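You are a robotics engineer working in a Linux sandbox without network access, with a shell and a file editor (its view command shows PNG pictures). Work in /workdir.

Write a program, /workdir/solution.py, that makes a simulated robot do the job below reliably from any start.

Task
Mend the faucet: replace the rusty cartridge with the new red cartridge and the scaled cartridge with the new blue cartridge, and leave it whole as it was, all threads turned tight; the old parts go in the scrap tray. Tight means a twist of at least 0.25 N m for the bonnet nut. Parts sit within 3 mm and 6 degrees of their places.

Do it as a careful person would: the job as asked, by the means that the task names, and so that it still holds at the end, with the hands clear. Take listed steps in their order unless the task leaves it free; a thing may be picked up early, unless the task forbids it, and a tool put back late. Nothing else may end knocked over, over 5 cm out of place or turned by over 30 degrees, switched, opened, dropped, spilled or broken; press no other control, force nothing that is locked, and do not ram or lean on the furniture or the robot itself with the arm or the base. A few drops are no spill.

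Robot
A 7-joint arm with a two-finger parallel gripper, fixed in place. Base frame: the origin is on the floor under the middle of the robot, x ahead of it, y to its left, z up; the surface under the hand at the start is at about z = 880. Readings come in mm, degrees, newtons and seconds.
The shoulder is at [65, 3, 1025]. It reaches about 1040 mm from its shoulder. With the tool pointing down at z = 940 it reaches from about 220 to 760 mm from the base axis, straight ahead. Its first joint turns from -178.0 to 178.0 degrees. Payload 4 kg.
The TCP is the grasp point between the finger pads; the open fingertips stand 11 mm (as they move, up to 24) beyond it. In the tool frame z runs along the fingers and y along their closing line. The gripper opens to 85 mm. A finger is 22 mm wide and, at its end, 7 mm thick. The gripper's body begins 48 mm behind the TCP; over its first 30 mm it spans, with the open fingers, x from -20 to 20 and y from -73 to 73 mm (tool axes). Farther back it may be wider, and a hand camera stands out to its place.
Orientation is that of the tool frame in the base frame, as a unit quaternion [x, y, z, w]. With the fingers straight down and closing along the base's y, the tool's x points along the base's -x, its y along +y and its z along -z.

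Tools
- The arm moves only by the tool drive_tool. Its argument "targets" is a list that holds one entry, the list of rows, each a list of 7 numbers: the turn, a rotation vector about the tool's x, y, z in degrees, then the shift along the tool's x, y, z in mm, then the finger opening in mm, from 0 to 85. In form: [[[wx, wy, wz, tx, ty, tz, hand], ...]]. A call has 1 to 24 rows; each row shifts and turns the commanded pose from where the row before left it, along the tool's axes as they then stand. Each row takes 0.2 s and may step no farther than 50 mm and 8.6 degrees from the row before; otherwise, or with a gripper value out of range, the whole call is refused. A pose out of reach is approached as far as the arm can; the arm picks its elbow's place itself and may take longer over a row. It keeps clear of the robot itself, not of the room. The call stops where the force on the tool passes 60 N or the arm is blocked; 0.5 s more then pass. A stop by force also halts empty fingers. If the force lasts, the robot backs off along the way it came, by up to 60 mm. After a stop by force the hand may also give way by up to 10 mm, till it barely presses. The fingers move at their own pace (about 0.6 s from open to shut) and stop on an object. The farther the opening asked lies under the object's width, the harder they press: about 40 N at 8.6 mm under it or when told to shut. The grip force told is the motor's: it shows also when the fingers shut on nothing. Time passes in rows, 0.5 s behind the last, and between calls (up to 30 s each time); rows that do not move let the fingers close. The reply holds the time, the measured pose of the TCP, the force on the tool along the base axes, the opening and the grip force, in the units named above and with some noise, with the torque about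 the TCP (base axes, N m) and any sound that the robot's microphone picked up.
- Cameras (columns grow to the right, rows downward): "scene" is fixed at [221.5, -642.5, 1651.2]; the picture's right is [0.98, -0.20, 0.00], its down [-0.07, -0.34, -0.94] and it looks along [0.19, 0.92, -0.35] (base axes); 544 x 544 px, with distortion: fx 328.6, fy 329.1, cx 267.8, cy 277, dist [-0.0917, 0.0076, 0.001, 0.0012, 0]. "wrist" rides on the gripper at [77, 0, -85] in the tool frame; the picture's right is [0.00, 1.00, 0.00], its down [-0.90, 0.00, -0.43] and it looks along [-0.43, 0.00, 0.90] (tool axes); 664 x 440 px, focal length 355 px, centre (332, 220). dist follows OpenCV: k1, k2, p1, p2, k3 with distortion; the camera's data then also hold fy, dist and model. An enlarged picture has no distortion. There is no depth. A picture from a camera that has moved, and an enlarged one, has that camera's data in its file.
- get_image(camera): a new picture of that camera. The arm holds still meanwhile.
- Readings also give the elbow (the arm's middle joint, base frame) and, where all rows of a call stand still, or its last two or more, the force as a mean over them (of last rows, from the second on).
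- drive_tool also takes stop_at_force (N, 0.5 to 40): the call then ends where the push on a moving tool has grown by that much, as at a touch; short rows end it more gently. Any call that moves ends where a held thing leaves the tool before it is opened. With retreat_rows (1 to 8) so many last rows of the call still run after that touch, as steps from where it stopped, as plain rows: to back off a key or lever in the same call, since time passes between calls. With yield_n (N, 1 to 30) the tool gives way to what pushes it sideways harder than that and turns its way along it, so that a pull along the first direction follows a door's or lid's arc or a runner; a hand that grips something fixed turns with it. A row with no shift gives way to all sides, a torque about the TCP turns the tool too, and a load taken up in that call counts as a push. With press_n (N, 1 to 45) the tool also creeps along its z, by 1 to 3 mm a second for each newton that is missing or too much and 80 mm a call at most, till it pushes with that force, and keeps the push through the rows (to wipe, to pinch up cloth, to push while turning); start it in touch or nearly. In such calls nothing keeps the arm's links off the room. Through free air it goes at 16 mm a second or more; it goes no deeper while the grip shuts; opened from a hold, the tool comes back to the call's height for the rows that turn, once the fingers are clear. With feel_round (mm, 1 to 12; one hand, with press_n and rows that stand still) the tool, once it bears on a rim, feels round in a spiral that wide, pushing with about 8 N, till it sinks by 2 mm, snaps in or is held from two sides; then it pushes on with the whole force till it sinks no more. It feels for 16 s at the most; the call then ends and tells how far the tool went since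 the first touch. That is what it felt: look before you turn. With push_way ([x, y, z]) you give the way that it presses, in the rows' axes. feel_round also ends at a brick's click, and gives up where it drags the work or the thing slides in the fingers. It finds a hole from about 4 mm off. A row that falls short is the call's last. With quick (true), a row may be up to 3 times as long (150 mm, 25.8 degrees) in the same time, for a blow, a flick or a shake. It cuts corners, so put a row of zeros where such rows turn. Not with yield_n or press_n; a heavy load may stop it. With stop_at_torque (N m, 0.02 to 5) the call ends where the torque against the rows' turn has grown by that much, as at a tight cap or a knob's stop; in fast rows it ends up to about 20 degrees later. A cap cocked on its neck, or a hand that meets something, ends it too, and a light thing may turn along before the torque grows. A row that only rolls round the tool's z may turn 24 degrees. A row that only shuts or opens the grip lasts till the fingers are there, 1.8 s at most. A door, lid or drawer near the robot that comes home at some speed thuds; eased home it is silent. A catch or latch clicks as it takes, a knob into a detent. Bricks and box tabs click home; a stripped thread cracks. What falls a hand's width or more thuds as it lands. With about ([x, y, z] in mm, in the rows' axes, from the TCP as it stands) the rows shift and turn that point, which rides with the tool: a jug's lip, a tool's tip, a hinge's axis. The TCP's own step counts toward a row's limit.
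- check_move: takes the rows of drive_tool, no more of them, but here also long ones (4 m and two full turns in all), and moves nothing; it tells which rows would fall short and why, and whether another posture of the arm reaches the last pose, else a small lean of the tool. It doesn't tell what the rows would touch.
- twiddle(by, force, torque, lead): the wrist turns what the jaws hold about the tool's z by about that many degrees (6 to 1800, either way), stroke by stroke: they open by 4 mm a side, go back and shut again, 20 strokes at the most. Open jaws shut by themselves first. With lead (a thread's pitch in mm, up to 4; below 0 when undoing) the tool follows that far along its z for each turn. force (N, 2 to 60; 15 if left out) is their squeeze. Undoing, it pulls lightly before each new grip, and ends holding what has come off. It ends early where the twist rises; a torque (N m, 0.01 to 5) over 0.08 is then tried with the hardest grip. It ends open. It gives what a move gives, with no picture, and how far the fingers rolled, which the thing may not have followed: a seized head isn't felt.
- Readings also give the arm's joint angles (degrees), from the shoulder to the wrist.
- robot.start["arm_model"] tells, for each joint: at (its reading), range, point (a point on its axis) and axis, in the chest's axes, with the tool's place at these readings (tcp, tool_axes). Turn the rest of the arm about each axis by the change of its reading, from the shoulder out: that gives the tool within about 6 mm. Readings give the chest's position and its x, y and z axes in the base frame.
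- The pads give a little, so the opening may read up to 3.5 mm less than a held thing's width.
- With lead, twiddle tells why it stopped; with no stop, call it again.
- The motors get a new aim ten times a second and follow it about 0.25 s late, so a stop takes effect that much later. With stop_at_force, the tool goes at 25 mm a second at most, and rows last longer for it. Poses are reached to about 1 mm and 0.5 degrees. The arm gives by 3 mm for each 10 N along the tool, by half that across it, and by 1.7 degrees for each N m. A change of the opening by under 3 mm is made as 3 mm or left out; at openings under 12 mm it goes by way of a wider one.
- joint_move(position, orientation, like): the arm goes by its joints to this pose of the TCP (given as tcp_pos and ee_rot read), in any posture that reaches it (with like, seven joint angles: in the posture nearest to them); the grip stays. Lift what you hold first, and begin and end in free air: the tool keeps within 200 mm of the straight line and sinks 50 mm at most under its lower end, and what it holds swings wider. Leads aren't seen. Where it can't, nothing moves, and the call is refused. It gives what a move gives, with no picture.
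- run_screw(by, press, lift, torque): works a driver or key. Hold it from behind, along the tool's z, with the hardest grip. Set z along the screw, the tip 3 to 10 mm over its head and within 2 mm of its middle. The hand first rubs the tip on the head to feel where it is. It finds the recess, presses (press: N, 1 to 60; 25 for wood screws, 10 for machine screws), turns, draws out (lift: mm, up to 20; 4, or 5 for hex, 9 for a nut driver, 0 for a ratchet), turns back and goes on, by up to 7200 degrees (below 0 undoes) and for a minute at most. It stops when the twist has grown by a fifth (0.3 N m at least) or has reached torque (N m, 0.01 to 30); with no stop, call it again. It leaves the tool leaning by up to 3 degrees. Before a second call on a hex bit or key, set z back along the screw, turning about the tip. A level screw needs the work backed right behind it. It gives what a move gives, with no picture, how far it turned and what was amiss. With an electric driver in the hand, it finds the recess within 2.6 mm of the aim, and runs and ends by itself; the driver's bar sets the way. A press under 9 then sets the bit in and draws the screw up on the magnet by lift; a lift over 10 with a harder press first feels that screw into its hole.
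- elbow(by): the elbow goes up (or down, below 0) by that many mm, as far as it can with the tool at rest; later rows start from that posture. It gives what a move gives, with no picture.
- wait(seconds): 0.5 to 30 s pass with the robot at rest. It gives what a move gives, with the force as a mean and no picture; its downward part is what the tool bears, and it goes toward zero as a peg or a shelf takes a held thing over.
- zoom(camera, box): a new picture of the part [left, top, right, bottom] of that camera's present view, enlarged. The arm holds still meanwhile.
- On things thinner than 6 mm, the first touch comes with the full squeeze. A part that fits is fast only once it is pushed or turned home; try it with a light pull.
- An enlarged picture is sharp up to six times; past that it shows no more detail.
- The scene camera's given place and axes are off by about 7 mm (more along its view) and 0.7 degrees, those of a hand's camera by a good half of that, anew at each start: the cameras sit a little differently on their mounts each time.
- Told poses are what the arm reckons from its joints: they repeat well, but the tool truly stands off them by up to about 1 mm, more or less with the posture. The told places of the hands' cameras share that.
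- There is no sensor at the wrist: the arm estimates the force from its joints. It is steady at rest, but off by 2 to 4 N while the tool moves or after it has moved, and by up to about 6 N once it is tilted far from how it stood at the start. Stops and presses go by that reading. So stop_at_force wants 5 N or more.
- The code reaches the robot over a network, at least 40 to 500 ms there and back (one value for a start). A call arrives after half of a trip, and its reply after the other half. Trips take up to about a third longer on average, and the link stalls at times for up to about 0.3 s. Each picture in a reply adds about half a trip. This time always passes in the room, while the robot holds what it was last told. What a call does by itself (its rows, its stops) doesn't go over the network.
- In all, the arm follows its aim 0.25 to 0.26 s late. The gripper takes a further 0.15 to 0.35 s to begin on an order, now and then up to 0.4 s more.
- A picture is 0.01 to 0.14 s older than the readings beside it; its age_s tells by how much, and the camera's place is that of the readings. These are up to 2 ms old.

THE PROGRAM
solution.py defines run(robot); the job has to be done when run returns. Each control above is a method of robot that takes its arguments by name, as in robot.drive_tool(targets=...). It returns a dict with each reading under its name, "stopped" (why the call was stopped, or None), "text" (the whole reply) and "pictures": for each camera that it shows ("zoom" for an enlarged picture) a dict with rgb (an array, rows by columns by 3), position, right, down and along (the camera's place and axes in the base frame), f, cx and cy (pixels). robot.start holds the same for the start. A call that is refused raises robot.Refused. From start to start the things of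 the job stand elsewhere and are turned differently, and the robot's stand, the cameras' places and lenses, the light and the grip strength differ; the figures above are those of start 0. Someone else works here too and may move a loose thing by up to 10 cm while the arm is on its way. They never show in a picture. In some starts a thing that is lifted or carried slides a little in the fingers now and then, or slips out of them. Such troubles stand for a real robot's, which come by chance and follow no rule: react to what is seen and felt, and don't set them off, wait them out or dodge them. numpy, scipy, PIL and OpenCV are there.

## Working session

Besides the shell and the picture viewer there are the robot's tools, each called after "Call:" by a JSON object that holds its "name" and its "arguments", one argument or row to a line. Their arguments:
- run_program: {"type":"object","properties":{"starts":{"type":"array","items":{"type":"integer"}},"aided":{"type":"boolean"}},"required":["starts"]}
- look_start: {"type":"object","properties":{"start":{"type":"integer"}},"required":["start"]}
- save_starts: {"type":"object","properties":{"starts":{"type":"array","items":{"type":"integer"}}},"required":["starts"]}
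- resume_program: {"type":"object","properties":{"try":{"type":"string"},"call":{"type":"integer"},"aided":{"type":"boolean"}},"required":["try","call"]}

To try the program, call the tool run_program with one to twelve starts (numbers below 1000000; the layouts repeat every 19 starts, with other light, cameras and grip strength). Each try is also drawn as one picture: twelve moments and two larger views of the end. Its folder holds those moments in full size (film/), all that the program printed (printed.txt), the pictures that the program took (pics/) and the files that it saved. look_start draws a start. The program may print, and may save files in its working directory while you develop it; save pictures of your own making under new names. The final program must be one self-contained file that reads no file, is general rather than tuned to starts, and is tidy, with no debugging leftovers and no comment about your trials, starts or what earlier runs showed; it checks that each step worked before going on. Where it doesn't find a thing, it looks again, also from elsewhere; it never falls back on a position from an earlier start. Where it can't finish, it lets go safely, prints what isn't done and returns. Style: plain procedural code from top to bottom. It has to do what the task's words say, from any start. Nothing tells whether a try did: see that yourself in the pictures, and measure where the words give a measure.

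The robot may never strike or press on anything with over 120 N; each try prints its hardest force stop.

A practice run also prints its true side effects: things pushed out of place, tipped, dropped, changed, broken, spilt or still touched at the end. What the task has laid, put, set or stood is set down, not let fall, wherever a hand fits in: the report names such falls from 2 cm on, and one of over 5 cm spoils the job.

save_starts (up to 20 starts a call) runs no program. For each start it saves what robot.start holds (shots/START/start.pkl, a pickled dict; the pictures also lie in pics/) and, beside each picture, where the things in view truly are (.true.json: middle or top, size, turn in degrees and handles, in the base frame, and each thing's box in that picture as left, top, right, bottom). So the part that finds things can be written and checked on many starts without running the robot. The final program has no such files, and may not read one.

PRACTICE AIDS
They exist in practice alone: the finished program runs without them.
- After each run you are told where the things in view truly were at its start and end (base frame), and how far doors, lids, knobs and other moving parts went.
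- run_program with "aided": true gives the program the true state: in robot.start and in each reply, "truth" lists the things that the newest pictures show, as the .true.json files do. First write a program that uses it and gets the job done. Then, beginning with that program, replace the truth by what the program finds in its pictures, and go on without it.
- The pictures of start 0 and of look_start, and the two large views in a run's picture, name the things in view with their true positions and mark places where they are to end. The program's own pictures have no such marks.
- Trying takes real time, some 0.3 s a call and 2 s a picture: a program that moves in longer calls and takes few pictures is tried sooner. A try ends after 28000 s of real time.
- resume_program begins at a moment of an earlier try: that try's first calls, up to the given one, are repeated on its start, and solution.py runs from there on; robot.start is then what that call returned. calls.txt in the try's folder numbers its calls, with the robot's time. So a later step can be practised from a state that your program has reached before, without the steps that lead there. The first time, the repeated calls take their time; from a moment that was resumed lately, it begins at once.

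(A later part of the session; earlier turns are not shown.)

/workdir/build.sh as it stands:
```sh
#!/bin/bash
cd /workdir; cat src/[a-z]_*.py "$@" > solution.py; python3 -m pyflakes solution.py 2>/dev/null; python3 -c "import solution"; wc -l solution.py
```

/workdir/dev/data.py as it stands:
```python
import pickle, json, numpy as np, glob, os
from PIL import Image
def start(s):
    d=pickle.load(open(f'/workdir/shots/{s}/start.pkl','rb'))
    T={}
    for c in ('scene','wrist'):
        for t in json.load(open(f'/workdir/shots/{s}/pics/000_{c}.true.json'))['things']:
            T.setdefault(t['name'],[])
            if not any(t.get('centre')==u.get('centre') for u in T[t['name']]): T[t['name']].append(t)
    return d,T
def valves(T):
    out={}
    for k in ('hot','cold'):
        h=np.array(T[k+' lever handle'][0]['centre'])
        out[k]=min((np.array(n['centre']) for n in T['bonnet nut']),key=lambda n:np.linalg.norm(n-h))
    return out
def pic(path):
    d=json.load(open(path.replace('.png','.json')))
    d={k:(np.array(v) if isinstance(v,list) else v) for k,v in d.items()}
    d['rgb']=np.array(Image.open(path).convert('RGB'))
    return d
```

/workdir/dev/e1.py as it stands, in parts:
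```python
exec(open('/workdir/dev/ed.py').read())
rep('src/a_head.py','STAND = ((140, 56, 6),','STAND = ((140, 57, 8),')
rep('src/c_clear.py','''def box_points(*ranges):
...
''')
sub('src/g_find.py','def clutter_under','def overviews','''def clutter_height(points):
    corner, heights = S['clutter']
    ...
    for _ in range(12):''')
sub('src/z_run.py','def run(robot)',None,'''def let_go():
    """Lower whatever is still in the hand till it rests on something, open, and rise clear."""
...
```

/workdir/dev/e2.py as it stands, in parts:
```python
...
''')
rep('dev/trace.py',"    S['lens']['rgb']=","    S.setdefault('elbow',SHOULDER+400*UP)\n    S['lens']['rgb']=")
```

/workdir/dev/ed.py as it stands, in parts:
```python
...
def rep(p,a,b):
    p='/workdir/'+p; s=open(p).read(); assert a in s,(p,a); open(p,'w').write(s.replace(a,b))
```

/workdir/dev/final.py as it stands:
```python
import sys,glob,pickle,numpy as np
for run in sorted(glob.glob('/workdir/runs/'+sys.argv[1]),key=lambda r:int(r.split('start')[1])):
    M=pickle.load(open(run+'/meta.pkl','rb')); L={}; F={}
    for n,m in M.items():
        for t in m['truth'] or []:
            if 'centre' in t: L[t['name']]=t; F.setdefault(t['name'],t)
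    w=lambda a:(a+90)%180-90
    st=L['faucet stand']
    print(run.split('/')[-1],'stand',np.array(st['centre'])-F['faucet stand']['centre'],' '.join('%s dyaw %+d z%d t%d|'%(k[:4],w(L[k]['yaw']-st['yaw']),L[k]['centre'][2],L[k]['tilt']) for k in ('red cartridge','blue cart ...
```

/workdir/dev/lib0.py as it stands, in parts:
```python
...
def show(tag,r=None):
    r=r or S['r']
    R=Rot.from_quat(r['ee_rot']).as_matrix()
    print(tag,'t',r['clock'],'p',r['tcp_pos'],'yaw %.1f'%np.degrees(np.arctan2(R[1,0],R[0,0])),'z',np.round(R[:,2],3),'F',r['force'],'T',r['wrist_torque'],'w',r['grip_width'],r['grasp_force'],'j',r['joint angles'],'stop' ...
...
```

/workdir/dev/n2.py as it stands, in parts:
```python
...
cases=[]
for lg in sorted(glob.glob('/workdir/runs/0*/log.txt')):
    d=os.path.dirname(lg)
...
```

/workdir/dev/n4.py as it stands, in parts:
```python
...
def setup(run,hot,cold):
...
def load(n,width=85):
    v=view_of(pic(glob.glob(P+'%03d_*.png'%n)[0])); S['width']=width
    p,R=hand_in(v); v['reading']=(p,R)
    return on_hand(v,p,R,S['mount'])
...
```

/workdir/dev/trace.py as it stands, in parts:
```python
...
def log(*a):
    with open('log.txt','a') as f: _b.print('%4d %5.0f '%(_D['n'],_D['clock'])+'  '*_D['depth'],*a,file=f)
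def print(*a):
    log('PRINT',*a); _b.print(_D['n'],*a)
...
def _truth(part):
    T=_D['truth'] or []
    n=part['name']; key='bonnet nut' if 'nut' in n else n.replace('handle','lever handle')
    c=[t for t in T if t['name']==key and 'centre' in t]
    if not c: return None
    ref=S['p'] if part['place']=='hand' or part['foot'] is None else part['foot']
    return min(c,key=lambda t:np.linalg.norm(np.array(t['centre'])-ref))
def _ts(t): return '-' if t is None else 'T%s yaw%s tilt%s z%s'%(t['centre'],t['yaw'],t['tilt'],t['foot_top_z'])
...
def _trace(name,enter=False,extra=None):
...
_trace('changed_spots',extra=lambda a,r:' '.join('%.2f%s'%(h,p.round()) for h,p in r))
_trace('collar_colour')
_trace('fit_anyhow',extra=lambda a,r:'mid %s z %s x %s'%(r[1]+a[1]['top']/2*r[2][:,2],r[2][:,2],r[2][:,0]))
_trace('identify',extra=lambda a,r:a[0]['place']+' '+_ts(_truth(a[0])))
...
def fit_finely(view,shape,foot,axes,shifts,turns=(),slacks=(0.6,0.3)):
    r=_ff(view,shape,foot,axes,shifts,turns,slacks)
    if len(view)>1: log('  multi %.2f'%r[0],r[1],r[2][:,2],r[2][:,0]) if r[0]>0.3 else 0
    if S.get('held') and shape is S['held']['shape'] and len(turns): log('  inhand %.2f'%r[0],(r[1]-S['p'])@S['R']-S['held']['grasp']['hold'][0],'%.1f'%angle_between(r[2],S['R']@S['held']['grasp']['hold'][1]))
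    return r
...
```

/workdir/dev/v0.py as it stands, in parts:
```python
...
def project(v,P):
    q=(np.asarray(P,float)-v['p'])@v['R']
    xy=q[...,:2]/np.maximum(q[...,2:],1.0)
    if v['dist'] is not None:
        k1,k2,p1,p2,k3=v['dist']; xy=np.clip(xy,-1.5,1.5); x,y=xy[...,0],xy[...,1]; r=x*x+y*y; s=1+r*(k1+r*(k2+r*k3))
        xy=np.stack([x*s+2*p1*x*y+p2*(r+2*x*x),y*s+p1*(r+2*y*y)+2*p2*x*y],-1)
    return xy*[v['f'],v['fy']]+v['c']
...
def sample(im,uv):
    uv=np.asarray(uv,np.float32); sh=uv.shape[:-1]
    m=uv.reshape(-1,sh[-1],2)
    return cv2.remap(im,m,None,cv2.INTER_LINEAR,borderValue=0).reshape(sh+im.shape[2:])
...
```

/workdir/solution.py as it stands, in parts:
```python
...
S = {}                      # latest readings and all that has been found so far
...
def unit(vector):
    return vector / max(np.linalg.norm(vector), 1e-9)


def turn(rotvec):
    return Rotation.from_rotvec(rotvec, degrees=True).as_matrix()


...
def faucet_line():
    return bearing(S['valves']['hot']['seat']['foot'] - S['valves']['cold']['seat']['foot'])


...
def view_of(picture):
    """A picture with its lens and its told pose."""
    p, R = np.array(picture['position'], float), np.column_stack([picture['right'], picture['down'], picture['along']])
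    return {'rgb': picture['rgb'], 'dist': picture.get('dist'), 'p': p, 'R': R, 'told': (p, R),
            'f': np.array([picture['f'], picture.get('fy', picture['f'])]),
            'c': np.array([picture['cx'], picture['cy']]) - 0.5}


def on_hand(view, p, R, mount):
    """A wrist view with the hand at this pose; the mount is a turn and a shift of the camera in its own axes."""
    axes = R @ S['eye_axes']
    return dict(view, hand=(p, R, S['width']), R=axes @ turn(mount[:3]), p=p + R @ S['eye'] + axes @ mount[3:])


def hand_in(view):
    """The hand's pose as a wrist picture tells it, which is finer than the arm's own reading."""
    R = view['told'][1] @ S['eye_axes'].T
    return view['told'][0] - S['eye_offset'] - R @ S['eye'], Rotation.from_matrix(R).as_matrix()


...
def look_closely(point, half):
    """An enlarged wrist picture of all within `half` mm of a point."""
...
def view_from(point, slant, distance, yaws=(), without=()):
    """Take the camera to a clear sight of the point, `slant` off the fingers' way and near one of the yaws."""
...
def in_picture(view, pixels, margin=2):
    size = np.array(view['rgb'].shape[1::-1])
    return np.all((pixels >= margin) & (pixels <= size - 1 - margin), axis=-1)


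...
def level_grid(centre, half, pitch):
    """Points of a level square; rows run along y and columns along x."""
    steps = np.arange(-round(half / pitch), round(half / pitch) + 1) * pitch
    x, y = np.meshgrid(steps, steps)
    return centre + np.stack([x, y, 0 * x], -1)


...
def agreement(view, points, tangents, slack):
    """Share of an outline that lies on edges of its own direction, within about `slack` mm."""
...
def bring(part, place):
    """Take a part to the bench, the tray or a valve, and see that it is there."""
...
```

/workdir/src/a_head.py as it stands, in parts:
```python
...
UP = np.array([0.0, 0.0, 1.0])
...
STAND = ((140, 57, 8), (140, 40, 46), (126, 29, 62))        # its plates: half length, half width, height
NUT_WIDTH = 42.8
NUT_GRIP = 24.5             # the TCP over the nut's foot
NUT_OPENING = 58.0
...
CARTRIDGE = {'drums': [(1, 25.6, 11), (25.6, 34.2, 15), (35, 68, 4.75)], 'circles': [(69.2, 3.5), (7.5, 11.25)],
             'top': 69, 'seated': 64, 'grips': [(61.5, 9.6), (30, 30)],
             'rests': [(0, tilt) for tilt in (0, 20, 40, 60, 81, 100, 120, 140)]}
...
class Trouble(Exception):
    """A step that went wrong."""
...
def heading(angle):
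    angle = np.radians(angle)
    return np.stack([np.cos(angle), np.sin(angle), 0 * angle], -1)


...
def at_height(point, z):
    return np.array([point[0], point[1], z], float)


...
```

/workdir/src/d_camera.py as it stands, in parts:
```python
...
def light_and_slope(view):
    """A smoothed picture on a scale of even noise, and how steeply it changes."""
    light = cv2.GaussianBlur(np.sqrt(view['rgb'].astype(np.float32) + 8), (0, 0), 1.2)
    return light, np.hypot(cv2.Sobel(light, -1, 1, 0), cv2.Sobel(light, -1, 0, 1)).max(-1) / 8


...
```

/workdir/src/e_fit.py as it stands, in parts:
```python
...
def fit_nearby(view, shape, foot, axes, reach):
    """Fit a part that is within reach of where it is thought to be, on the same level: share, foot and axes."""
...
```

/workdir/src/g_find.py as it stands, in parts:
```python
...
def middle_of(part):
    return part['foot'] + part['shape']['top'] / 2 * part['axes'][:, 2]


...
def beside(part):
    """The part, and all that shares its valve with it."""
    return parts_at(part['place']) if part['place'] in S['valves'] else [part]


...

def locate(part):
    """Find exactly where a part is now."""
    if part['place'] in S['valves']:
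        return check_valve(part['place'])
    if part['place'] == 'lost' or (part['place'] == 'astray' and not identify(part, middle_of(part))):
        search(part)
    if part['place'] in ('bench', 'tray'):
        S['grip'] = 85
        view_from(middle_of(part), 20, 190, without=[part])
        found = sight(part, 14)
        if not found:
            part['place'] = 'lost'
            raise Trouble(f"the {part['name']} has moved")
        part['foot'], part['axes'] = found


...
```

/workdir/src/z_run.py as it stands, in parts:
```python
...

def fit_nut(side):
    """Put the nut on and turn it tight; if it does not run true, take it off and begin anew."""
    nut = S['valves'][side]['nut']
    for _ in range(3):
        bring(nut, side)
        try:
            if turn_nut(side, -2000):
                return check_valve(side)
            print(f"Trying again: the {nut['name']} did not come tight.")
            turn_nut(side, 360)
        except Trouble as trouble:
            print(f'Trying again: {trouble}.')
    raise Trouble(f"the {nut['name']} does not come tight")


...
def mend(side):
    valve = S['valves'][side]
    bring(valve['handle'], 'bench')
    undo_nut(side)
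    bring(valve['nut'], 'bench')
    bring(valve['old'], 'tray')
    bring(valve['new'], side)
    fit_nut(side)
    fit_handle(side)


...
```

View /tmp/m.png

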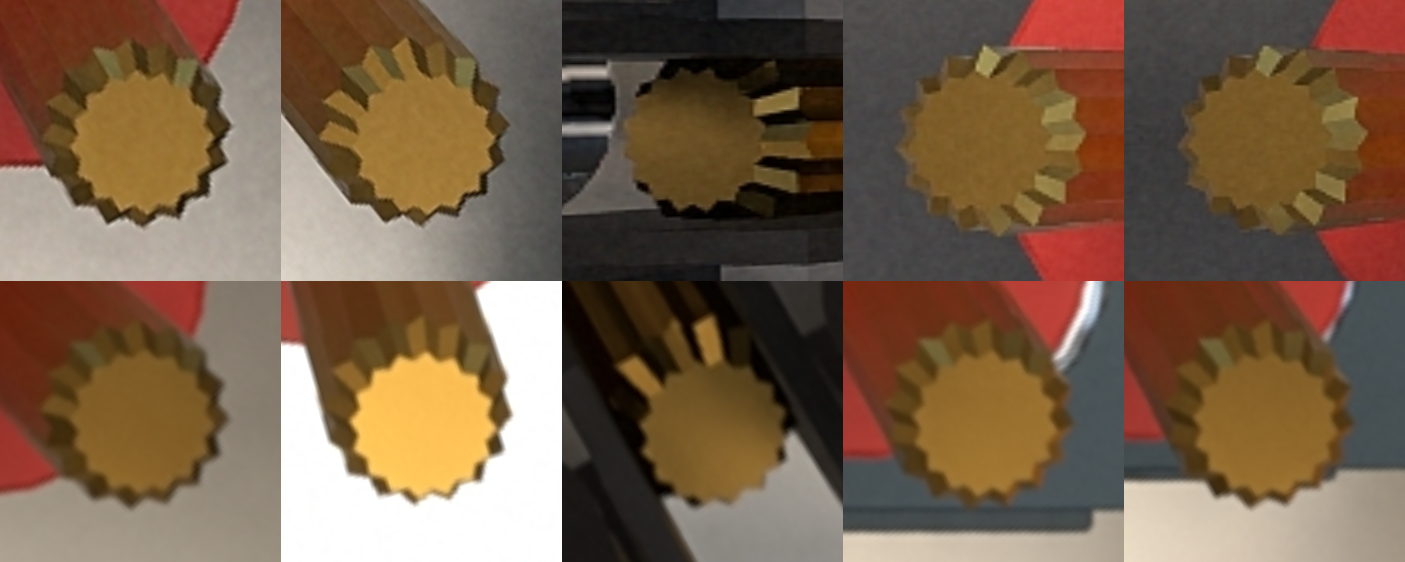

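```bash
cd /workdir && cat > dev/n5.py <<'E'
from n4 import *
import n4
def spec(v,foot,z=69):
    a=np.arange(0,360,2.)
    best=None
    light=light_and_slope(v)[0]
    out=[]
    for r in (3.2,3.45,3.7):
        ring=sample(v['rgb'].astype(np.float32),project(v,foot+z*UP+r*heading(a))).mean(-1)
        F=np.fft.rfft(np.log(ring+10))/len(a)
        out.append(F)
    F=np.mean(out,0); k=10+np.argmax(np.abs(F[10:22]))
    return k,np.abs(F[12:19]),[(-np.degrees(np.angle(F[n]))/n)%(360/n) for n in (14,15,16)]
for run,hot,cold,start,ns in (('054_start1307',(581.6,175),(378.4,175),(299,259),(288,302,315,324,328)),('047_start1200',(581.6,25),(378.4,25),(261,75),(274,290,307,317,322))):
    setup(run,hot,cold)
    for k,n in enumerate(ns):
        v=load(n,10 if k==2 else 85)
        if k==2: foot=v['hand'][0]-61.5*UP; sh=CARTRIDGE
        elif k<2: foot=at_height(start,880); sh=CARTRIDGE
        else: foot=at_height(hot,944); sh={'drums':CARTRIDGE['drums'][1:],'circles':CARTRIDGE['circles'][:1]}
        r=fit_nearby(v,sh,foot,np.eye(3),4)
        f=fit_finely([v],{'drums':[],'circles':[(69.2,3.5)]},r[1],np.eye(3),np.eye(3)[:2],slacks=(.3,))[1] if 0 else r[1]
        k_,m,ph=spec(v,f); print(n,k_,m*100,np.array(ph))
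E
cd dev && python3 n5.py
```

```text
054_start1307 15 0.574965357969984 [-0.24  0.08 -0.32 -2.33  0.26  4.93]
288 16 [1.43 2.5  2.93 0.73 7.32 2.14 2.33] [4.94 8.96 4.35]
302 16 [1.31 2.78 4.02 1.58 6.23 1.78 3.27] [1.34 7.52 4.39]
315 13 [11.37 12.11  5.84  8.49  4.24  2.52  9.25] [23.64 11.18  9.81]
324 14 [2.36 0.29 4.69 1.88 1.36 1.66 2.06] [16.5  16.69  2.8 ]
328 14 [2.36 0.91 4.33 1.92 2.06 1.48 2.61] [17.18 17.24  5.22]
047_start1200 16 0.5652855106674963 [-0.09 -0.14 -0.48 -1.69  2.72 -4.24]
274 16 [1.16 1.08 3.3  0.89 4.69 0.98 1.49] [19.59  6.85 19.65]
290 16 [1.01 0.26 3.46 4.52 6.57 2.23 1.85] [20.92 13.93 19.84]
307 12 [12.01  4.11  4.94  2.23  3.68  4.96  4.02] [2.12 9.9  9.28]
317 16 [0.44 1.07 2.44 1.44 4.87 1.47 1.15] [14.53  5.54 16.52]
322 16 [0.81 1.64 2.83 1.66 4.31 1.46 1.64] [15.28  6.74 16.65]
```

```bash
cd /workdir && cat > dev/n6.py <<'E'
import sys,glob,json,pickle,re,os; sys.path[:0]=['/workdir','/workdir/dev']
import numpy as np, cv2
from solution import *
from data import pic
np.set_printoptions(precision=2,suppress=True,linewidth=200)
def cases(g):
    for d in sorted(glob.glob('/workdir/runs/'+g)):
        meta=pickle.load(open(d+'/meta.pkl','rb'))
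        pics=[p for p in sorted(glob.glob(d+'/pics/*.png'),key=lambda p:int(os.path.basename(p).split('_')[0])) if not os.path.basename(p).startswith('000')]
        keys=sorted(meta)
        if len(keys)!=len(pics): continue
        for k,f in zip(keys,pics):
            m=meta[k]
            if 'zoom' not in f or m['held']: continue
            P={p['name']:p for p in m['parts']}
            for c,side in (('red','hot'),('blue','cold')):
                if c+' cartridge' in P and P[c+' cartridge']['place']==side and P[side+' bonnet nut']['place']!=side:
                    T=[t for t in m['truth'] or [] if t['name']==c+' cartridge']
                    if not T: continue
                    S.update({k:m[k] for k in ('eye','eye_axes','eye_offset','width','mount','bench')})
                    v=view_of(pic(f)); v=on_hand(v,*hand_in(v),S['mount']); part=P[c+' cartridge']
                    if in_picture(v,project(v,part['foot']+69*UP),60) and np.linalg.norm(v['p']-part['foot'])<200:
                        yield f,v,part,T[0]['yaw']
def star(stars):
    pts,tan=[],[]
    for h,ri,ro in stars:
        corners=np.where(np.arange(33)%2,ri,ro)[:,None]*heading(np.arange(33)*11.25)+h*UP
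        for a,b in zip(corners,corners[1:]):
            pts+= [a+(b-a)*t for t in (.3,.7)]; tan+=[unit(b-a)]*2
    return np.array(pts),np.array(tan)
def twist(v,foot,yaw,stars,slack=0.1,reach=1.2,pitch=.15):
    pts,tan=star(stars); sh=level_grid(foot,reach,pitch).reshape(-1,1,3)
    spins=np.arange(-11,11.5,0.75)
    sc=np.array([agreement(v,sh+pts@turn((yaw+s)*UP).T,tan@turn((yaw+s)*UP).T,slack).max() for s in spins])
    z=(sc*np.exp(1j*np.radians(spins*16))).sum()
    return spins[sc.argmax()],np.degrees(np.angle(z))/16,sc.max(),sc.min()
if __name__=='__main__':
    C=list(cases('046_*'))[::2]; print(len(C))
    for stars in ([(69.2,3.2,3.7)],[(68.2,4.1,4.75)],[(69.2,3.2,3.7),(68.2,4.1,4.75)],[(69,3.2,3.7),(68,4.1,4.75)]):
        R=np.array([twist(v,p['foot'],y,stars) for f,v,p,y in C])
        print(stars,'hi',R[:,2].mean().round(2),'lo',R[:,3].mean().round(2)); print(R[:,1].round(1))
E
python3 dev/n6.py
```

```text
13
[(69.2, 3.2, 3.7)] hi 0.41 lo 0.13
[-11.2  11.1 -10.9 -11.2  -9.8  11.   11.2 -10.8 -10.6  10.4  10.9 -11.1 -11. ]
[(68.2, 4.1, 4.75)] hi 0.56 lo 0.13
[-10.8 -11.2  11.  -10.8  10.9 -10.9 -11.1 -11.2 -10.6  11.2  11.  -10.8 -11.2]
[(69.2, 3.2, 3.7), (68.2, 4.1, 4.75)] hi 0.45 lo 0.09
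[-11.  -11.2  11.  -11.  -11.1 -10.7  11.2 -11.  -10.7  10.9  10.9 -11.   11.2]
[(69, 3.2, 3.7), (68, 4.1, 4.75)] hi 0.45 lo 0.09
[-11.   11.2  11.  -11.  -11.1 -10.7  11.2 -11.  -10.7  10.9  10.9 -11.   11.2]
```

```bash
cd /workdir && cat > /tmp/e.py <<'E'
exec(open('/workdir/dev/ed.py').read())
rep('src/a_head.py','''NUT_WIDTH = 42.8
''','''STEM_TEETH = (68.2, 4.1, 4.75)                              # sixteen: height over the foot, inner and outer radius
NUT_WIDTH = 42.8
''')
rep('src/g_find.py','''def locate(part):''','''def twist_of(part):
    """How far a seated cartridge's ports are from lying across the faucet, as the teeth of its stem show."""
    height, *radii = STEM_TEETH
    corners = np.resize(radii, 33)[:, None] * heading(np.linspace(0, 360, 33) + faucet_line()) + height * UP
    flanks = np.diff(corners, axis=0)
    points, tangents = np.vstack([corners[:-1] + 0.3 * flanks, corners[:-1] + 0.7 * flanks]), np.vstack([flanks, flanks])
    view_from(middle_of(part), 20, 150, without=beside(part))
    view = look_closely(part['foot'] + height * UP, 16)
    feet, spins = level_grid(part['foot'], 2.4, 0.15).reshape(-1, 1, 3), np.arange(-11, 11.5, 0.5)
    shares = [agreement(view, feet + points @ turn(-spin * UP), tangents @ turn(-spin * UP), 0.1).max() for spin in spins]
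    return spins[np.argmax(shares)]


def locate(part):''')
rep('src/z_run.py','''def fit_nut(side):''','''def fit_cartridge(side):
    """Put the new cartridge in; if it has twisted on the way, take it out and begin anew."""
    cartridge = S['valves'][side]['new']
    for allowed in (3.5, 3.5, 5, 5.5):
        bring(cartridge, side)
        try:
            if abs(twist_of(cartridge)) <= allowed:
                return
            print(f"Trying again: the {cartridge['name']} sits twisted.")
        except Trouble as trouble:
            print(f'Trying again: {trouble}.')
    raise Trouble(f"the {cartridge['name']} does not sit straight")


def fit_nut(side):''')
rep('src/z_run.py',"    bring(valve['new'], side)\n","    fit_cartridge(side)\n")
rep('dev/trace.py',"_trace('collar_colour')","_trace('collar_colour')\n_trace('twist_of',extra=lambda a,r:'line %.1f %s'%(faucet_line(),_ts(_truth(a[0]))))")
E
python3 /tmp/e.py; cat > dev/y8.py <<'E'

_fp=find_ports; _tw={}
def find_ports(part):
    _fp(part)
    if part['name'] not in _tw:
        _tw[part['name']]=e=float(np.random.default_rng(int(abs(part['foot'][0]*100))).choice([-9,-7,-5,5,7,9]))
        part['axes']=turn(e*UP)@part['axes']; log('INJECT',e)
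E
./build.sh && python3 /tmp/unused.py; awk 'length>130' solution.py | wc -l; ./build.sh dev/trace.py dev/y8.py
```

```text
1819 solution.py
unused ['run']
dups []
0
1926 solution.py
```

Call:
{"name": "run_program", "arguments": {
  "starts": [1307,1200,1308,1206,1310,1312],
  "aided": true
}}

```text
start 1307: the program ran to its end; ended at 2107 s after 1283 calls; force stops 0; side effects: none; picture: runs/057_start1307/film.png
truly, at the start (base frame, mm): red cartridge middle [299.0, 259.0, 915.0], turned -52.0 degrees; blue cartridge middle [234.0, 266.0, 915.0], turned 85.0 degrees; bonnet nut middle [582.0, 175.0, 970.0], turned -180.0 degrees; hot lever handle middle [603.0, 175.0, 1009.0], turned -180.0 degrees; bonnet nut middle [378.0, 175.0, 970.0], turned -180.0 degrees; cold lever handle middle [357.0, 175.0, 1009.0], turned -180.0 degrees; scaled cartridge middle [378.0, 175.0, 979.0], turned -180.0 degrees; faucet scrap top [701.0, 166.0, 884.0], turned 173.0 degrees; copper pipe piece middle [358.0, -120.0, 887.0], turned 83.0 degrees; copper pipe piece middle [427.0, -100.0, 887.0], turned 94.0 degrees; tool battery middle [595.0, -125.0, 910.0], turned -17.0 degrees; faucet stand middle [480.0, 190.0, 985.0], turned -180.0 degrees; tool battery middle [720.0, -150.0, 910.0], turned 9.0 degrees
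truly, at the end (base frame, mm): red cartridge middle [581.0, 175.0, 979.0], turned 180.0 degrees; bonnet nut middle [582.0, 175.0, 970.0], turned -174.0 degrees; hot lever handle middle [603.0, 175.0, 1009.0], turned 179.0 degrees; bonnet nut middle [378.0, 175.0, 970.0], turned 12.0 degrees; cold lever handle middle [357.0, 175.0, 1009.0], turned -180.0 degrees; rusty cartridge middle [679.0, 133.0, 919.0], turned 179.0 degrees; scaled cartridge middle [686.0, 205.0, 919.0], turned 160.0 degrees; faucet scrap top [701.0, 166.0, 884.0], turned 173.0 degrees; scrap tray middle [701.0, 166.0, 895.0], turned 173.0 degrees; faucet stand middle [480.0, 190.0, 985.0], turned -180.0 degrees; drain drawer middle [604.0, 176.0, 761.0], slid to 0.0 (shut 0.0, open 344.0); faucet leaflet middle [1026.0, 196.0, 1013.0], turned -180.0 degrees; thread tape spool middle [897.0, -39.0, 888.0], turned 63.0 degrees; tool battery middle [595.0, -125.0, 910.0], turned -17.0 degrees; tool battery middle [720.0, -150.0, 910.0], turned 9.0 degrees; tape drawer middle [604.0, 176.0, 636.0], slid to 0.0 (shut 0.0, open 344.0)
truly, parts that move: drain drawer slides from 0 (shut) to 344 (open) mm: 0 at the start, 0 to 0 on the way, 0 at the end; tape drawer slides from 0 (shut) to 344 (open) mm: 0 at the start, 0 to 0 on the way, 0 at the end
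291 Trying again: the red cartridge sits twisted.
689 Trying again: the blue cartridge sits twisted.
734 Trying again: the blue cartridge slipped out of the fingers.
820 Trying again: the blue cartridge sits twisted.
897 Trying again: the cold bonnet nut slipped out of the fingers.
1101 Trying again: the cold handle slipped out of the fingers.
1141 Trying again: the cold handle slipped out of the fingers.
1282 Both cartridges are replaced, the faucet is whole again and the old parts are in the scrap tray.

start 1200: the program ran to its end; ended at 1722 s after 1069 calls; force stops 0; side effects: none; picture: runs/057_start1200/film.png
truly, at the start (base frame, mm): red cartridge middle [261.0, 75.0, 915.0], turned -14.0 degrees; blue cartridge middle [241.0, 140.0, 915.0], turned -11.0 degrees; bonnet nut middle [582.0, 25.0, 970.0], turned -180.0 degrees; hot lever handle middle [603.0, 25.0, 1009.0], turned -180.0 degrees; bonnet nut middle [378.0, 25.0, 970.0], turned -180.0 degrees; cold lever handle middle [357.0, 25.0, 1009.0], turned -180.0 degrees; faucet scrap top [718.0, -30.0, 884.0], turned 155.0 degrees; faucet stand middle [480.0, 40.0, 985.0], turned -180.0 degrees; copper pipe piece middle [427.0, -250.0, 887.0], turned 94.0 degrees; copper pipe piece middle [358.0, -270.0, 887.0], turned 83.0 degrees
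truly, at the end (base frame, mm): red cartridge middle [581.0, 25.0, 979.0], turned 180.0 degrees; bonnet nut middle [582.0, 25.0, 970.0], turned -164.0 degrees; hot lever handle middle [603.0, 26.0, 1009.0], turned -180.0 degrees; bonnet nut middle [378.0, 25.0, 970.0], turned -166.0 degrees; cold lever handle middle [357.0, 26.0, 1010.0], turned 179.0 degrees; rusty cartridge middle [689.0, -56.0, 919.0], turned -180.0 degrees; scaled cartridge middle [719.0, 9.0, 919.0], turned -160.0 degrees; faucet scrap top [718.0, -30.0, 884.0], turned 155.0 degrees; scrap tray middle [718.0, -30.0, 895.0], turned 155.0 degrees; copper coupling middle [796.0, -175.0, 896.0], turned 25.0 degrees; faucet stand middle [480.0, 41.0, 985.0], turned -180.0 degrees; thread tape spool middle [897.0, -189.0, 888.0], turned 63.0 degrees; tool battery middle [595.0, -275.0, 910.0], turned -17.0 degrees; tool battery middle [720.0, -300.0, 910.0], turned 9.0 degrees; thirty amp fuse middle [841.0, -292.0, 887.0], turned 32.0 degrees; faucet leaflet middle [1062.0, 35.0, 1013.0], turned -176.0 degrees
truly, parts that move: drain drawer slides from 0 (shut) to 344 (open) mm: 0 at the start, 0 to 0 on the way, 0 at the end
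262 Trying again: the red cartridge slipped out of the fingers.
384 Trying again: the red cartridge sits twisted.
817 Trying again: the blue cartridge sits twisted.
1068 Both cartridges are replaced, the faucet is whole again and the old parts are in the scrap tray.

start 1308: the program ran to its end; ended at 1698 s after 1086 calls; force stops 0; side effects: none; picture: runs/057_start1308/film.png
truly, at the start (base frame, mm): red cartridge middle [198.0, 361.0, 915.0], turned -57.0 degrees; blue cartridge middle [245.0, 144.0, 915.0], turned 136.0 degrees; bonnet nut middle [532.0, 275.0, 970.0], turned -180.0 degrees; hot lever handle middle [553.0, 275.0, 1009.0], turned -180.0 degrees; bonnet nut middle [328.0, 275.0, 970.0], turned -180.0 degrees; cold lever handle middle [307.0, 275.0, 1009.0], turned -180.0 degrees; faucet scrap top [657.0, 271.0, 884.0], turned -176.0 degrees; faucet stand middle [430.0, 290.0, 985.0], turned -180.0 degrees
truly, at the end (base frame, mm): red cartridge middle [532.0, 275.0, 979.0], turned 179.0 degrees; bonnet nut middle [532.0, 275.0, 970.0], turned -176.0 degrees; hot lever handle middle [553.0, 275.0, 1009.0], turned -179.0 degrees; bonnet nut middle [328.0, 275.0, 970.0], turned -170.0 degrees; cold lever handle middle [307.0, 275.0, 1009.0], turned -180.0 degrees; rusty cartridge middle [644.0, 234.0, 919.0], turned 180.0 degrees; scaled cartridge middle [639.0, 307.0, 919.0], turned 160.0 degrees; faucet scrap top [657.0, 273.0, 884.0], turned -177.0 degrees; scrap tray middle [657.0, 273.0, 895.0], turned -177.0 degrees; faucet stand middle [430.0, 290.0, 985.0], turned -180.0 degrees; copper coupling middle [746.0, 75.0, 896.0], turned 25.0 degrees; thread tape spool middle [847.0, 61.0, 888.0], turned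 63.0 degrees; tool battery middle [545.0, -25.0, 910.0], turned -17.0 degrees; tool battery middle [670.0, -50.0, 910.0], turned 9.0 degrees; faucet leaflet middle [1021.0, 254.0, 1013.0], turned -180.0 degrees; thirty amp fuse middle [791.0, -42.0, 887.0], turned 32.0 degrees
truly, parts that move: drain drawer slides from 0 (shut) to 344 (open) mm: 0 at the start, 0 to 0 on the way, 0 at the end
279 Trying again: the red cartridge sits twisted.
320 Trying again: the red cartridge slipped out of the fingers.
389 Trying again: the red cartridge slipped out of the fingers.
840 Trying again: the blue cartridge sits twisted.
1085 Both cartridges are replaced, the faucet is whole again and the old parts are in the scrap tray.

start 1206: the program ran to its end; ended at 1504 s after 943 calls; force stops 0; side effects: none; picture: runs/057_start1206/film.png
truly, at the start (base frame, mm): red cartridge middle [400.0, -252.0, 915.0], turned -135.0 degrees; blue cartridge middle [242.0, -482.0, 915.0], turned 17.0 degrees; bonnet nut middle [375.0, -532.0, 970.0], turned 90.0 degrees; hot lever handle middle [375.0, -553.0, 1009.0], turned 90.0 degrees; bonnet nut middle [375.0, -328.0, 970.0], turned 90.0 degrees; cold lever handle middle [375.0, -307.0, 1009.0], turned 90.0 degrees; faucet scrap top [342.0, -663.0, 884.0], turned 95.0 degrees; faucet stand middle [390.0, -430.0, 985.0], turned 90.0 degrees; copper pipe piece middle [80.0, -308.0, 887.0], turned -7.0 degrees; copper pipe piece middle [100.0, -377.0, 887.0], turned 4.0 degrees
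truly, at the end (base frame, mm): bonnet nut middle [374.0, -532.0, 970.0], turned 106.0 degrees; hot lever handle middle [374.0, -553.0, 1009.0], turned 89.0 degrees; bonnet nut middle [374.0, -328.0, 970.0], turned 128.0 degrees; cold lever handle middle [373.0, -307.0, 1009.0], turned 91.0 degrees; rusty cartridge middle [306.0, -649.0, 919.0], turned 80.0 degrees; scaled cartridge middle [374.0, -648.0, 919.0], turned -54.0 degrees; faucet scrap top [342.0, -663.0, 884.0], turned 95.0 degrees; scrap tray middle [342.0, -663.0, 895.0], turned 95.0 degrees; faucet stand middle [389.0, -430.0, 985.0], turned 90.0 degrees; copper coupling middle [175.0, -746.0, 896.0], turned -65.0 degrees; tool battery middle [75.0, -545.0, 910.0], turned -107.0 degrees; thread tape spool middle [161.0, -848.0, 888.0], turned -27.0 degrees; tool battery middle [50.0, -670.0, 910.0], turned -81.0 degrees; faucet leaflet middle [374.0, -977.0, 1013.0], turned 90.0 degrees; thirty amp fuse middle [58.0, -791.0, 887.0], turned -58.0 degrees; trap washer middle [179.0, -943.0, 882.0], turned -150.0 degrees
truly, parts that move: drain drawer slides from 0 (shut) to 344 (open) mm: 0 at the start, 0 to 0 on the way, 0 at the end
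130 Trying again: the hot handle did not come along.
682 Trying again: the blue cartridge sits twisted.
942 Both cartridges are replaced, the faucet is whole again and the old parts are in the scrap tray.

start 1310: the program ran to its end; ended at 1736 s after 948 calls; force stops 0; side effects: none; picture: runs/057_start1310/film.png
truly, at the start (base frame, mm): red cartridge middle [497.0, 446.0, 915.0], turned -26.0 degrees; blue cartridge middle [506.0, 204.0, 915.0], turned -36.0 degrees; bonnet nut middle [582.0, 325.0, 970.0], turned -180.0 degrees; hot lever handle middle [603.0, 325.0, 1009.0], turned -180.0 degrees; bonnet nut middle [378.0, 325.0, 970.0], turned -180.0 degrees; cold lever handle middle [357.0, 325.0, 1009.0], turned -180.0 degrees; faucet scrap top [733.0, 319.0, 884.0], turned 153.0 degrees; copper pipe piece middle [358.0, 30.0, 887.0], turned 83.0 degrees; copper pipe piece middle [427.0, 50.0, 887.0], turned 94.0 degrees; faucet stand middle [480.0, 340.0, 985.0], turned -180.0 degrees; tool battery middle [595.0, 25.0, 910.0], turned -17.0 degrees
truly, at the end (base frame, mm): bonnet nut middle [582.0, 325.0, 970.0], turned -175.0 degrees; hot lever handle middle [603.0, 325.0, 1009.0], turned 180.0 degrees; rusty cartridge middle [699.0, 294.0, 919.0], turned 160.0 degrees; scaled cartridge middle [748.0, 310.0, 919.0], turned 140.0 degrees; faucet scrap top [733.0, 319.0, 884.0], turned 153.0 degrees; scrap tray middle [733.0, 319.0, 895.0], turned 153.0 degrees; copper coupling middle [796.0, 125.0, 896.0], turned 25.0 degrees; faucet stand middle [480.0, 340.0, 985.0], turned 180.0 degrees; thread tape spool middle [897.0, 111.0, 888.0], turned 63.0 degrees; tool battery middle [720.0, 0.0, 910.0], turned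 9.0 degrees; tool battery middle [595.0, 25.0, 910.0], turned -17.0 degrees; thirty amp fuse middle [841.0, 8.0, 887.0], turned 32.0 degrees; trap washer middle [993.0, 129.0, 882.0], turned -60.0 degrees; faucet leaflet middle [1072.0, 288.0, 1013.0], turned -180.0 degrees; twenty amp fuse middle [906.0, -32.0, 887.0], turned -16.0 degrees; fifteen amp fuse middle [969.0, -3.0, 887.0], turned -11.0 degrees
truly, parts that move: drain drawer slides from 0 (shut) to 344 (open) mm: 0 at the start, 0 to 0 on the way, 0 at the end; tape drawer slides from 0 (shut) to 344 (open) mm: 0 at the start, 0 to 0 on the way, 0 at the end
280 Trying again: the red cartridge sits twisted.
707 Trying again: the blue cartridge sits twisted.
947 Both cartridges are replaced, the faucet is whole again and the old parts are in the scrap tray.

start 1312: the program ran to its end; ended at 1264 s after 900 calls; force stops 0; side effects: none; picture: runs/057_start1312/film.png
truly, at the start (base frame, mm): red cartridge middle [114.0, -248.0, 915.0], turned 133.0 degrees; blue cartridge middle [177.0, -234.0, 915.0], turned -42.0 degrees; bonnet nut middle [175.0, -532.0, 970.0], turned 90.0 degrees; hot lever handle middle [175.0, -553.0, 1009.0], turned 90.0 degrees; bonnet nut middle [175.0, -328.0, 970.0], turned 90.0 degrees; cold lever handle middle [175.0, -307.0, 1009.0], turned 90.0 degrees; faucet scrap top [101.0, -642.0, 884.0], turned 89.0 degrees; faucet stand middle [190.0, -430.0, 985.0], turned 90.0 degrees; copper pipe piece middle [-100.0, -377.0, 887.0], turned 4.0 degrees; copper pipe piece middle [-120.0, -308.0, 887.0], turned -7.0 degrees; tool battery middle [-125.0, -545.0, 910.0], turned -107.0 degrees; scrap tray middle [101.0, -642.0, 895.0],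 turned 89.0 degrees; tool battery middle [-150.0, -670.0, 910.0], turned -81.0 degrees; drain drawer middle [176.0, -554.0, 761.0], slid to 0.0 (shut 0.0, open 344.0); copper coupling middle [-25.0, -746.0, 896.0], turned -65.0 degrees
truly, at the end (base frame, mm): red cartridge middle [175.0, -532.0, 979.0], turned 91.0 degrees; bonnet nut middle [175.0, -532.0, 970.0], turned 97.0 degrees; hot lever handle middle [175.0, -553.0, 1009.0], turned 90.0 degrees; bonnet nut middle [175.0, -328.0, 970.0], turned 81.0 degrees; cold lever handle middle [175.0, -307.0, 1009.0], turned 89.0 degrees; rusty cartridge middle [67.0, -624.0, 919.0], turned 80.0 degrees; scaled cartridge middle [135.0, -625.0, 919.0], turned 20.0 degrees; faucet scrap top [101.0, -642.0, 884.0], turned 89.0 degrees; scrap tray middle [101.0, -642.0, 895.0], turned 89.0 degrees; faucet stand middle [190.0, -430.0, 985.0], turned 90.0 degrees; copper coupling middle [-25.0, -746.0, 896.0], turned -65.0 degrees; tool battery middle [-125.0, -545.0, 910.0], turned -107.0 degrees; drain drawer middle [176.0, -554.0, 761.0], slid to 0.0 (shut 0.0, open 344.0); tool battery middle [-150.0, -670.0, 910.0], turned -81.0 degrees; thread tape spool middle [-39.0, -847.0, 888.0], turned -27.0 degrees; thirty amp fuse middle [-142.0, -791.0, 887.0], turned -58.0 degrees
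truly, parts that move: drain drawer slides from 0 (shut) to 344 (open) mm: 0 at the start, 0 to 0 on the way, 0 at the end
275 Trying again: the red cartridge sits twisted.
657 Trying again: the blue cartridge sits twisted.
899 Both cartridges are replaced, the faucet is whole again and the old parts are in the scrap tray.
```

```bash
cd /workdir && ./build.sh; n=$(ls runs | tail -1 | cut -c1-3); grep -H "INJECT\|twist_of\|PRINT" runs/${n}_*/log.txt | sed 's/runs\///;s/\/log.txt//' | cut -c1-170; python3 dev/final.py "${n}_*"
```

```text
1819 solution.py
057_start1200: 248   399    INJECT -5.0
057_start1200: 262   419    PRINT Trying again: the red cartridge slipped out of the fingers.
057_start1200: 384   630  twist_of red cartridge -> 7.50 line -0.0 T[581.0, 25.0, 979.0] yaw-173.0 tilt0 z[944.0, 1013.0] 
057_start1200: 384   630  PRINT Trying again: the red cartridge sits twisted.
057_start1200: 451   722  twist_of red cartridge -> 0.00 line -0.0 T[581.0, 25.0, 979.0] yaw180.0 tilt0 z[944.0, 1013.0] 
057_start1200: 789  1295    INJECT 9.0
057_start1200: 817  1332  twist_of blue cartridge -> -9.50 line 0.0 T[379.0, 26.0, 979.0] yaw-10.0 tilt0 z[944.0, 1013.0] 
057_start1200: 817  1332  PRINT Trying again: the blue cartridge sits twisted.
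057_start1200: 884  1423  twist_of blue cartridge -> 1.00 line 0.0 T[379.0, 26.0, 979.0] yaw1.0 tilt0 z[944.0, 1013.0] 
057_start1200:1068  1721  PRINT Both cartridges are replaced, the faucet is whole again and the old parts are in the scrap tray.
057_start1206: 130   194    PRINT Trying again: the hot handle did not come along.
057_start1206: 287   456    INJECT 9.0
057_start1206: 321   513  twist_of red cartridge -> -3.50 line -90.3 T[375.0, -531.0, 979.0] yaw-94.0 tilt0 z[944.0, 1013.0] 
057_start1206: 655  1055    INJECT 5.0
057_start1206: 682  1094  twist_of blue cartridge -> -4.50 line -89.8 T[373.0, -329.0, 979.0] yaw86.0 tilt0 z[944.0, 1013.0] 
057_start1206: 682  1094  PRINT Trying again: the blue cartridge sits twisted.
057_start1206: 744  1178  twist_of blue cartridge -> -1.00 line -89.8 T[374.0, -329.0, 979.0] yaw89.0 tilt0 z[944.0, 1013.0] 
057_start1206: 942  1502  PRINT Both cartridges are replaced, the faucet is whole again and the old parts are in the scrap tray.
057_start1307: 265   411    INJECT -9.0
057_start1307: 291   448  twist_of red cartridge -> 9.50 line 0.1 T[582.0, 176.0, 979.0] yaw-171.0 tilt0 z[944.0, 1013.0] 
057_start1307: 291   448  PRINT Trying again: the red cartridge sits twisted.
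057_start1307: 350   529  twist_of red cartridge -> -0.50 line 0.1 T[582.0, 175.0, 979.0] yaw180.0 tilt0 z[944.0, 1013.0] 
057_start1307: 668  1065    INJECT -7.0
057_start1307: 689  1098  twist_of blue cartridge -> 5.00 line 0.1 T[379.0, 175.0, 979.0] yaw5.0 tilt0 z[944.0, 1013.0] 
057_start1307: 689  1098  PRINT Trying again: the blue cartridge sits twisted.
057_start1307: 734  1164    PRINT Trying again: the blue cartridge slipped out of the fingers.
057_start1307: 820  1307  twist_of blue cartridge -> 7.00 line 0.1 T[378.0, 175.0, 979.0] yaw-173.0 tilt0 z[944.0, 1013.0] 
057_start1307: 820  1307  PRINT Trying again: the blue cartridge sits twisted.
057_start1307: 880  1394  twist_of blue cartridge -> 0.00 line 0.1 T[379.0, 175.0, 979.0] yaw-180.0 tilt0 z[944.0, 1013.0] 
057_start1307: 897  1420    PRINT Trying again: the cold bonnet nut slipped out of the fingers.
057_start1307:1101  1772    PRINT Trying again: the cold handle slipped out of the fingers.
057_start1307:1141  1850    PRINT Trying again: the cold handle slipped out of the fingers.
057_start1307:1282  2105  PRINT Both cartridges are replaced, the faucet is whole again and the old parts are in the scrap tray.
057_start1308: 255   396    INJECT -9.0
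057_start1308: 279   431  twist_of red cartridge -> 8.00 line -0.0 T[531.0, 275.0, 979.0] yaw-172.0 tilt0 z[944.0, 1013.0] 
057_start1308: 279   431  PRINT Trying again: the red cartridge sits twisted.
057_start1308: 320   487    PRINT Trying again: the red cartridge slipped out of the fingers.
057_start1308: 389   606    PRINT Trying again: the red cartridge slipped out of the fingers.
057_start1308: 478   750  twist_of red cartridge -> -0.50 line -0.0 T[532.0, 275.0, 979.0] yaw179.0 tilt0 z[944.0, 1013.0] 
057_start1308: 815  1286    INJECT -9.0
057_start1308: 840  1320  twist_of blue cartridge -> 9.00 line -0.0 T[328.0, 275.0, 979.0] yaw-171.0 tilt0 z[944.0, 1013.0] 
057_start1308: 840  1320  PRINT Trying again: the blue cartridge sits twisted.
057_start1308: 899  1395  twist_of blue cartridge -> 1.00 line -0.0 T[328.0, 274.0, 979.0] yaw-179.0 tilt0 z[944.0, 1013.0] 
057_start1308:1085  1696  PRINT Both cartridges are replaced, the faucet is whole again and the old parts are in the scrap tray.
057_start1310: 252   469    INJECT 5.0
057_start1310: 280   520  twist_of red cartridge -> -4.00 line 0.0 T[582.0, 325.0, 979.0] yaw176.0 tilt0 z[944.0, 1013.0] 
057_start1310: 280   520  PRINT Trying again: the red cartridge sits twisted.
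057_start1310: 347   628  twist_of red cartridge -> 0.50 line 0.0 T[581.0, 324.0, 979.0] yaw-179.0 tilt0 z[944.0, 1013.0] 
057_start1310: 675  1246    INJECT -9.0
057_start1310: 707  1297  twist_of blue cartridge -> 9.50 line 0.0 T[378.0, 324.0, 979.0] yaw9.0 tilt0 z[944.0, 1013.0] 
057_start1310: 707  1297  PRINT Trying again: the blue cartridge sits twisted.
057_start1310: 773  1402  twist_of blue cartridge -> 0.00 line 0.0 T[379.0, 325.0, 979.0] yaw0.0 tilt0 z[944.0, 1013.0] 
057_start1310: 947  1734  PRINT Both cartridges are replaced, the faucet is whole again and the old parts are in the scrap tray.
057_start1312: 248   345    INJECT 7.0
057_start1312: 275   378  twist_of red cartridge -> -7.50 line -90.0 T[175.0, -532.0, 979.0] yaw83.0 tilt0 z[944.0, 1013.0] 
057_start1312: 275   378  PRINT Trying again: the red cartridge sits twisted.
057_start1312: 333   447  twist_of red cartridge -> 0.50 line -90.0 T[175.0, -532.0, 979.0] yaw91.0 tilt0 z[944.0, 1013.0] 
057_start1312: 633   893    INJECT -7.0
057_start1312: 657   922  twist_of blue cartridge -> 7.00 line -90.0 T[175.0, -329.0, 979.0] yaw-83.0 tilt0 z[944.0, 1013.0] 
057_start1312: 657   922  PRINT Trying again: the blue cartridge sits twisted.
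057_start1312: 720   993  twist_of blue cartridge -> -0.50 line -90.0 T[175.0, -329.0, 979.0] yaw-91.0 tilt0 z[944.0, 1013.0] 
057_start1312: 899  1262  PRINT Both cartridges are replaced, the faucet is whole again and the old parts are in the scrap tray.
057_start1200 stand [0. 1. 0.] red  dyaw +0 z979 t0| blue dyaw +1 z979 t0| hot  dyaw +0 z1009 t0| cold dyaw -1 z1010 t0|
057_start1206 stand [-1.  0.  0.] red  dyaw -4 z979 t0| blue dyaw -1 z979 t0| hot  dyaw -1 z1009 t0| cold dyaw +1 z1009 t0|
057_start1307 stand [0. 0. 0.] red  dyaw +0 z979 t0| blue dyaw +0 z979 t0| hot  dyaw -1 z1009 t0| cold dyaw +0 z1009 t0|
057_start1308 stand [0. 0. 0.] red  dyaw -1 z979 t0| blue dyaw +1 z979 t0| hot  dyaw +1 z1009 t0| cold dyaw +0 z1009 t0|
057_start1310 stand [0. 0. 0.] red  dyaw +1 z979 t0| blue dyaw +0 z979 t0| hot  dyaw +0 z1009 t0| cold dyaw +0 z1009 t0|
057_start1312 stand [0. 0. 0.] red  dyaw +1 z979 t0| blue dyaw +0 z979 t0| hot  dyaw +0 z1009 t0| cold dyaw -1 z1009 t0|
```

```bash
cd /workdir && ./build.sh && wc -l solution.py && cp solution.py old/solution_final_058.py && python3 -c "import ast;ast.parse(open('solution.py').read())" && grep -n "trace\|truth\|open(" solution.py | head
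```

```text
1819 solution.py
1819 solution.py
```

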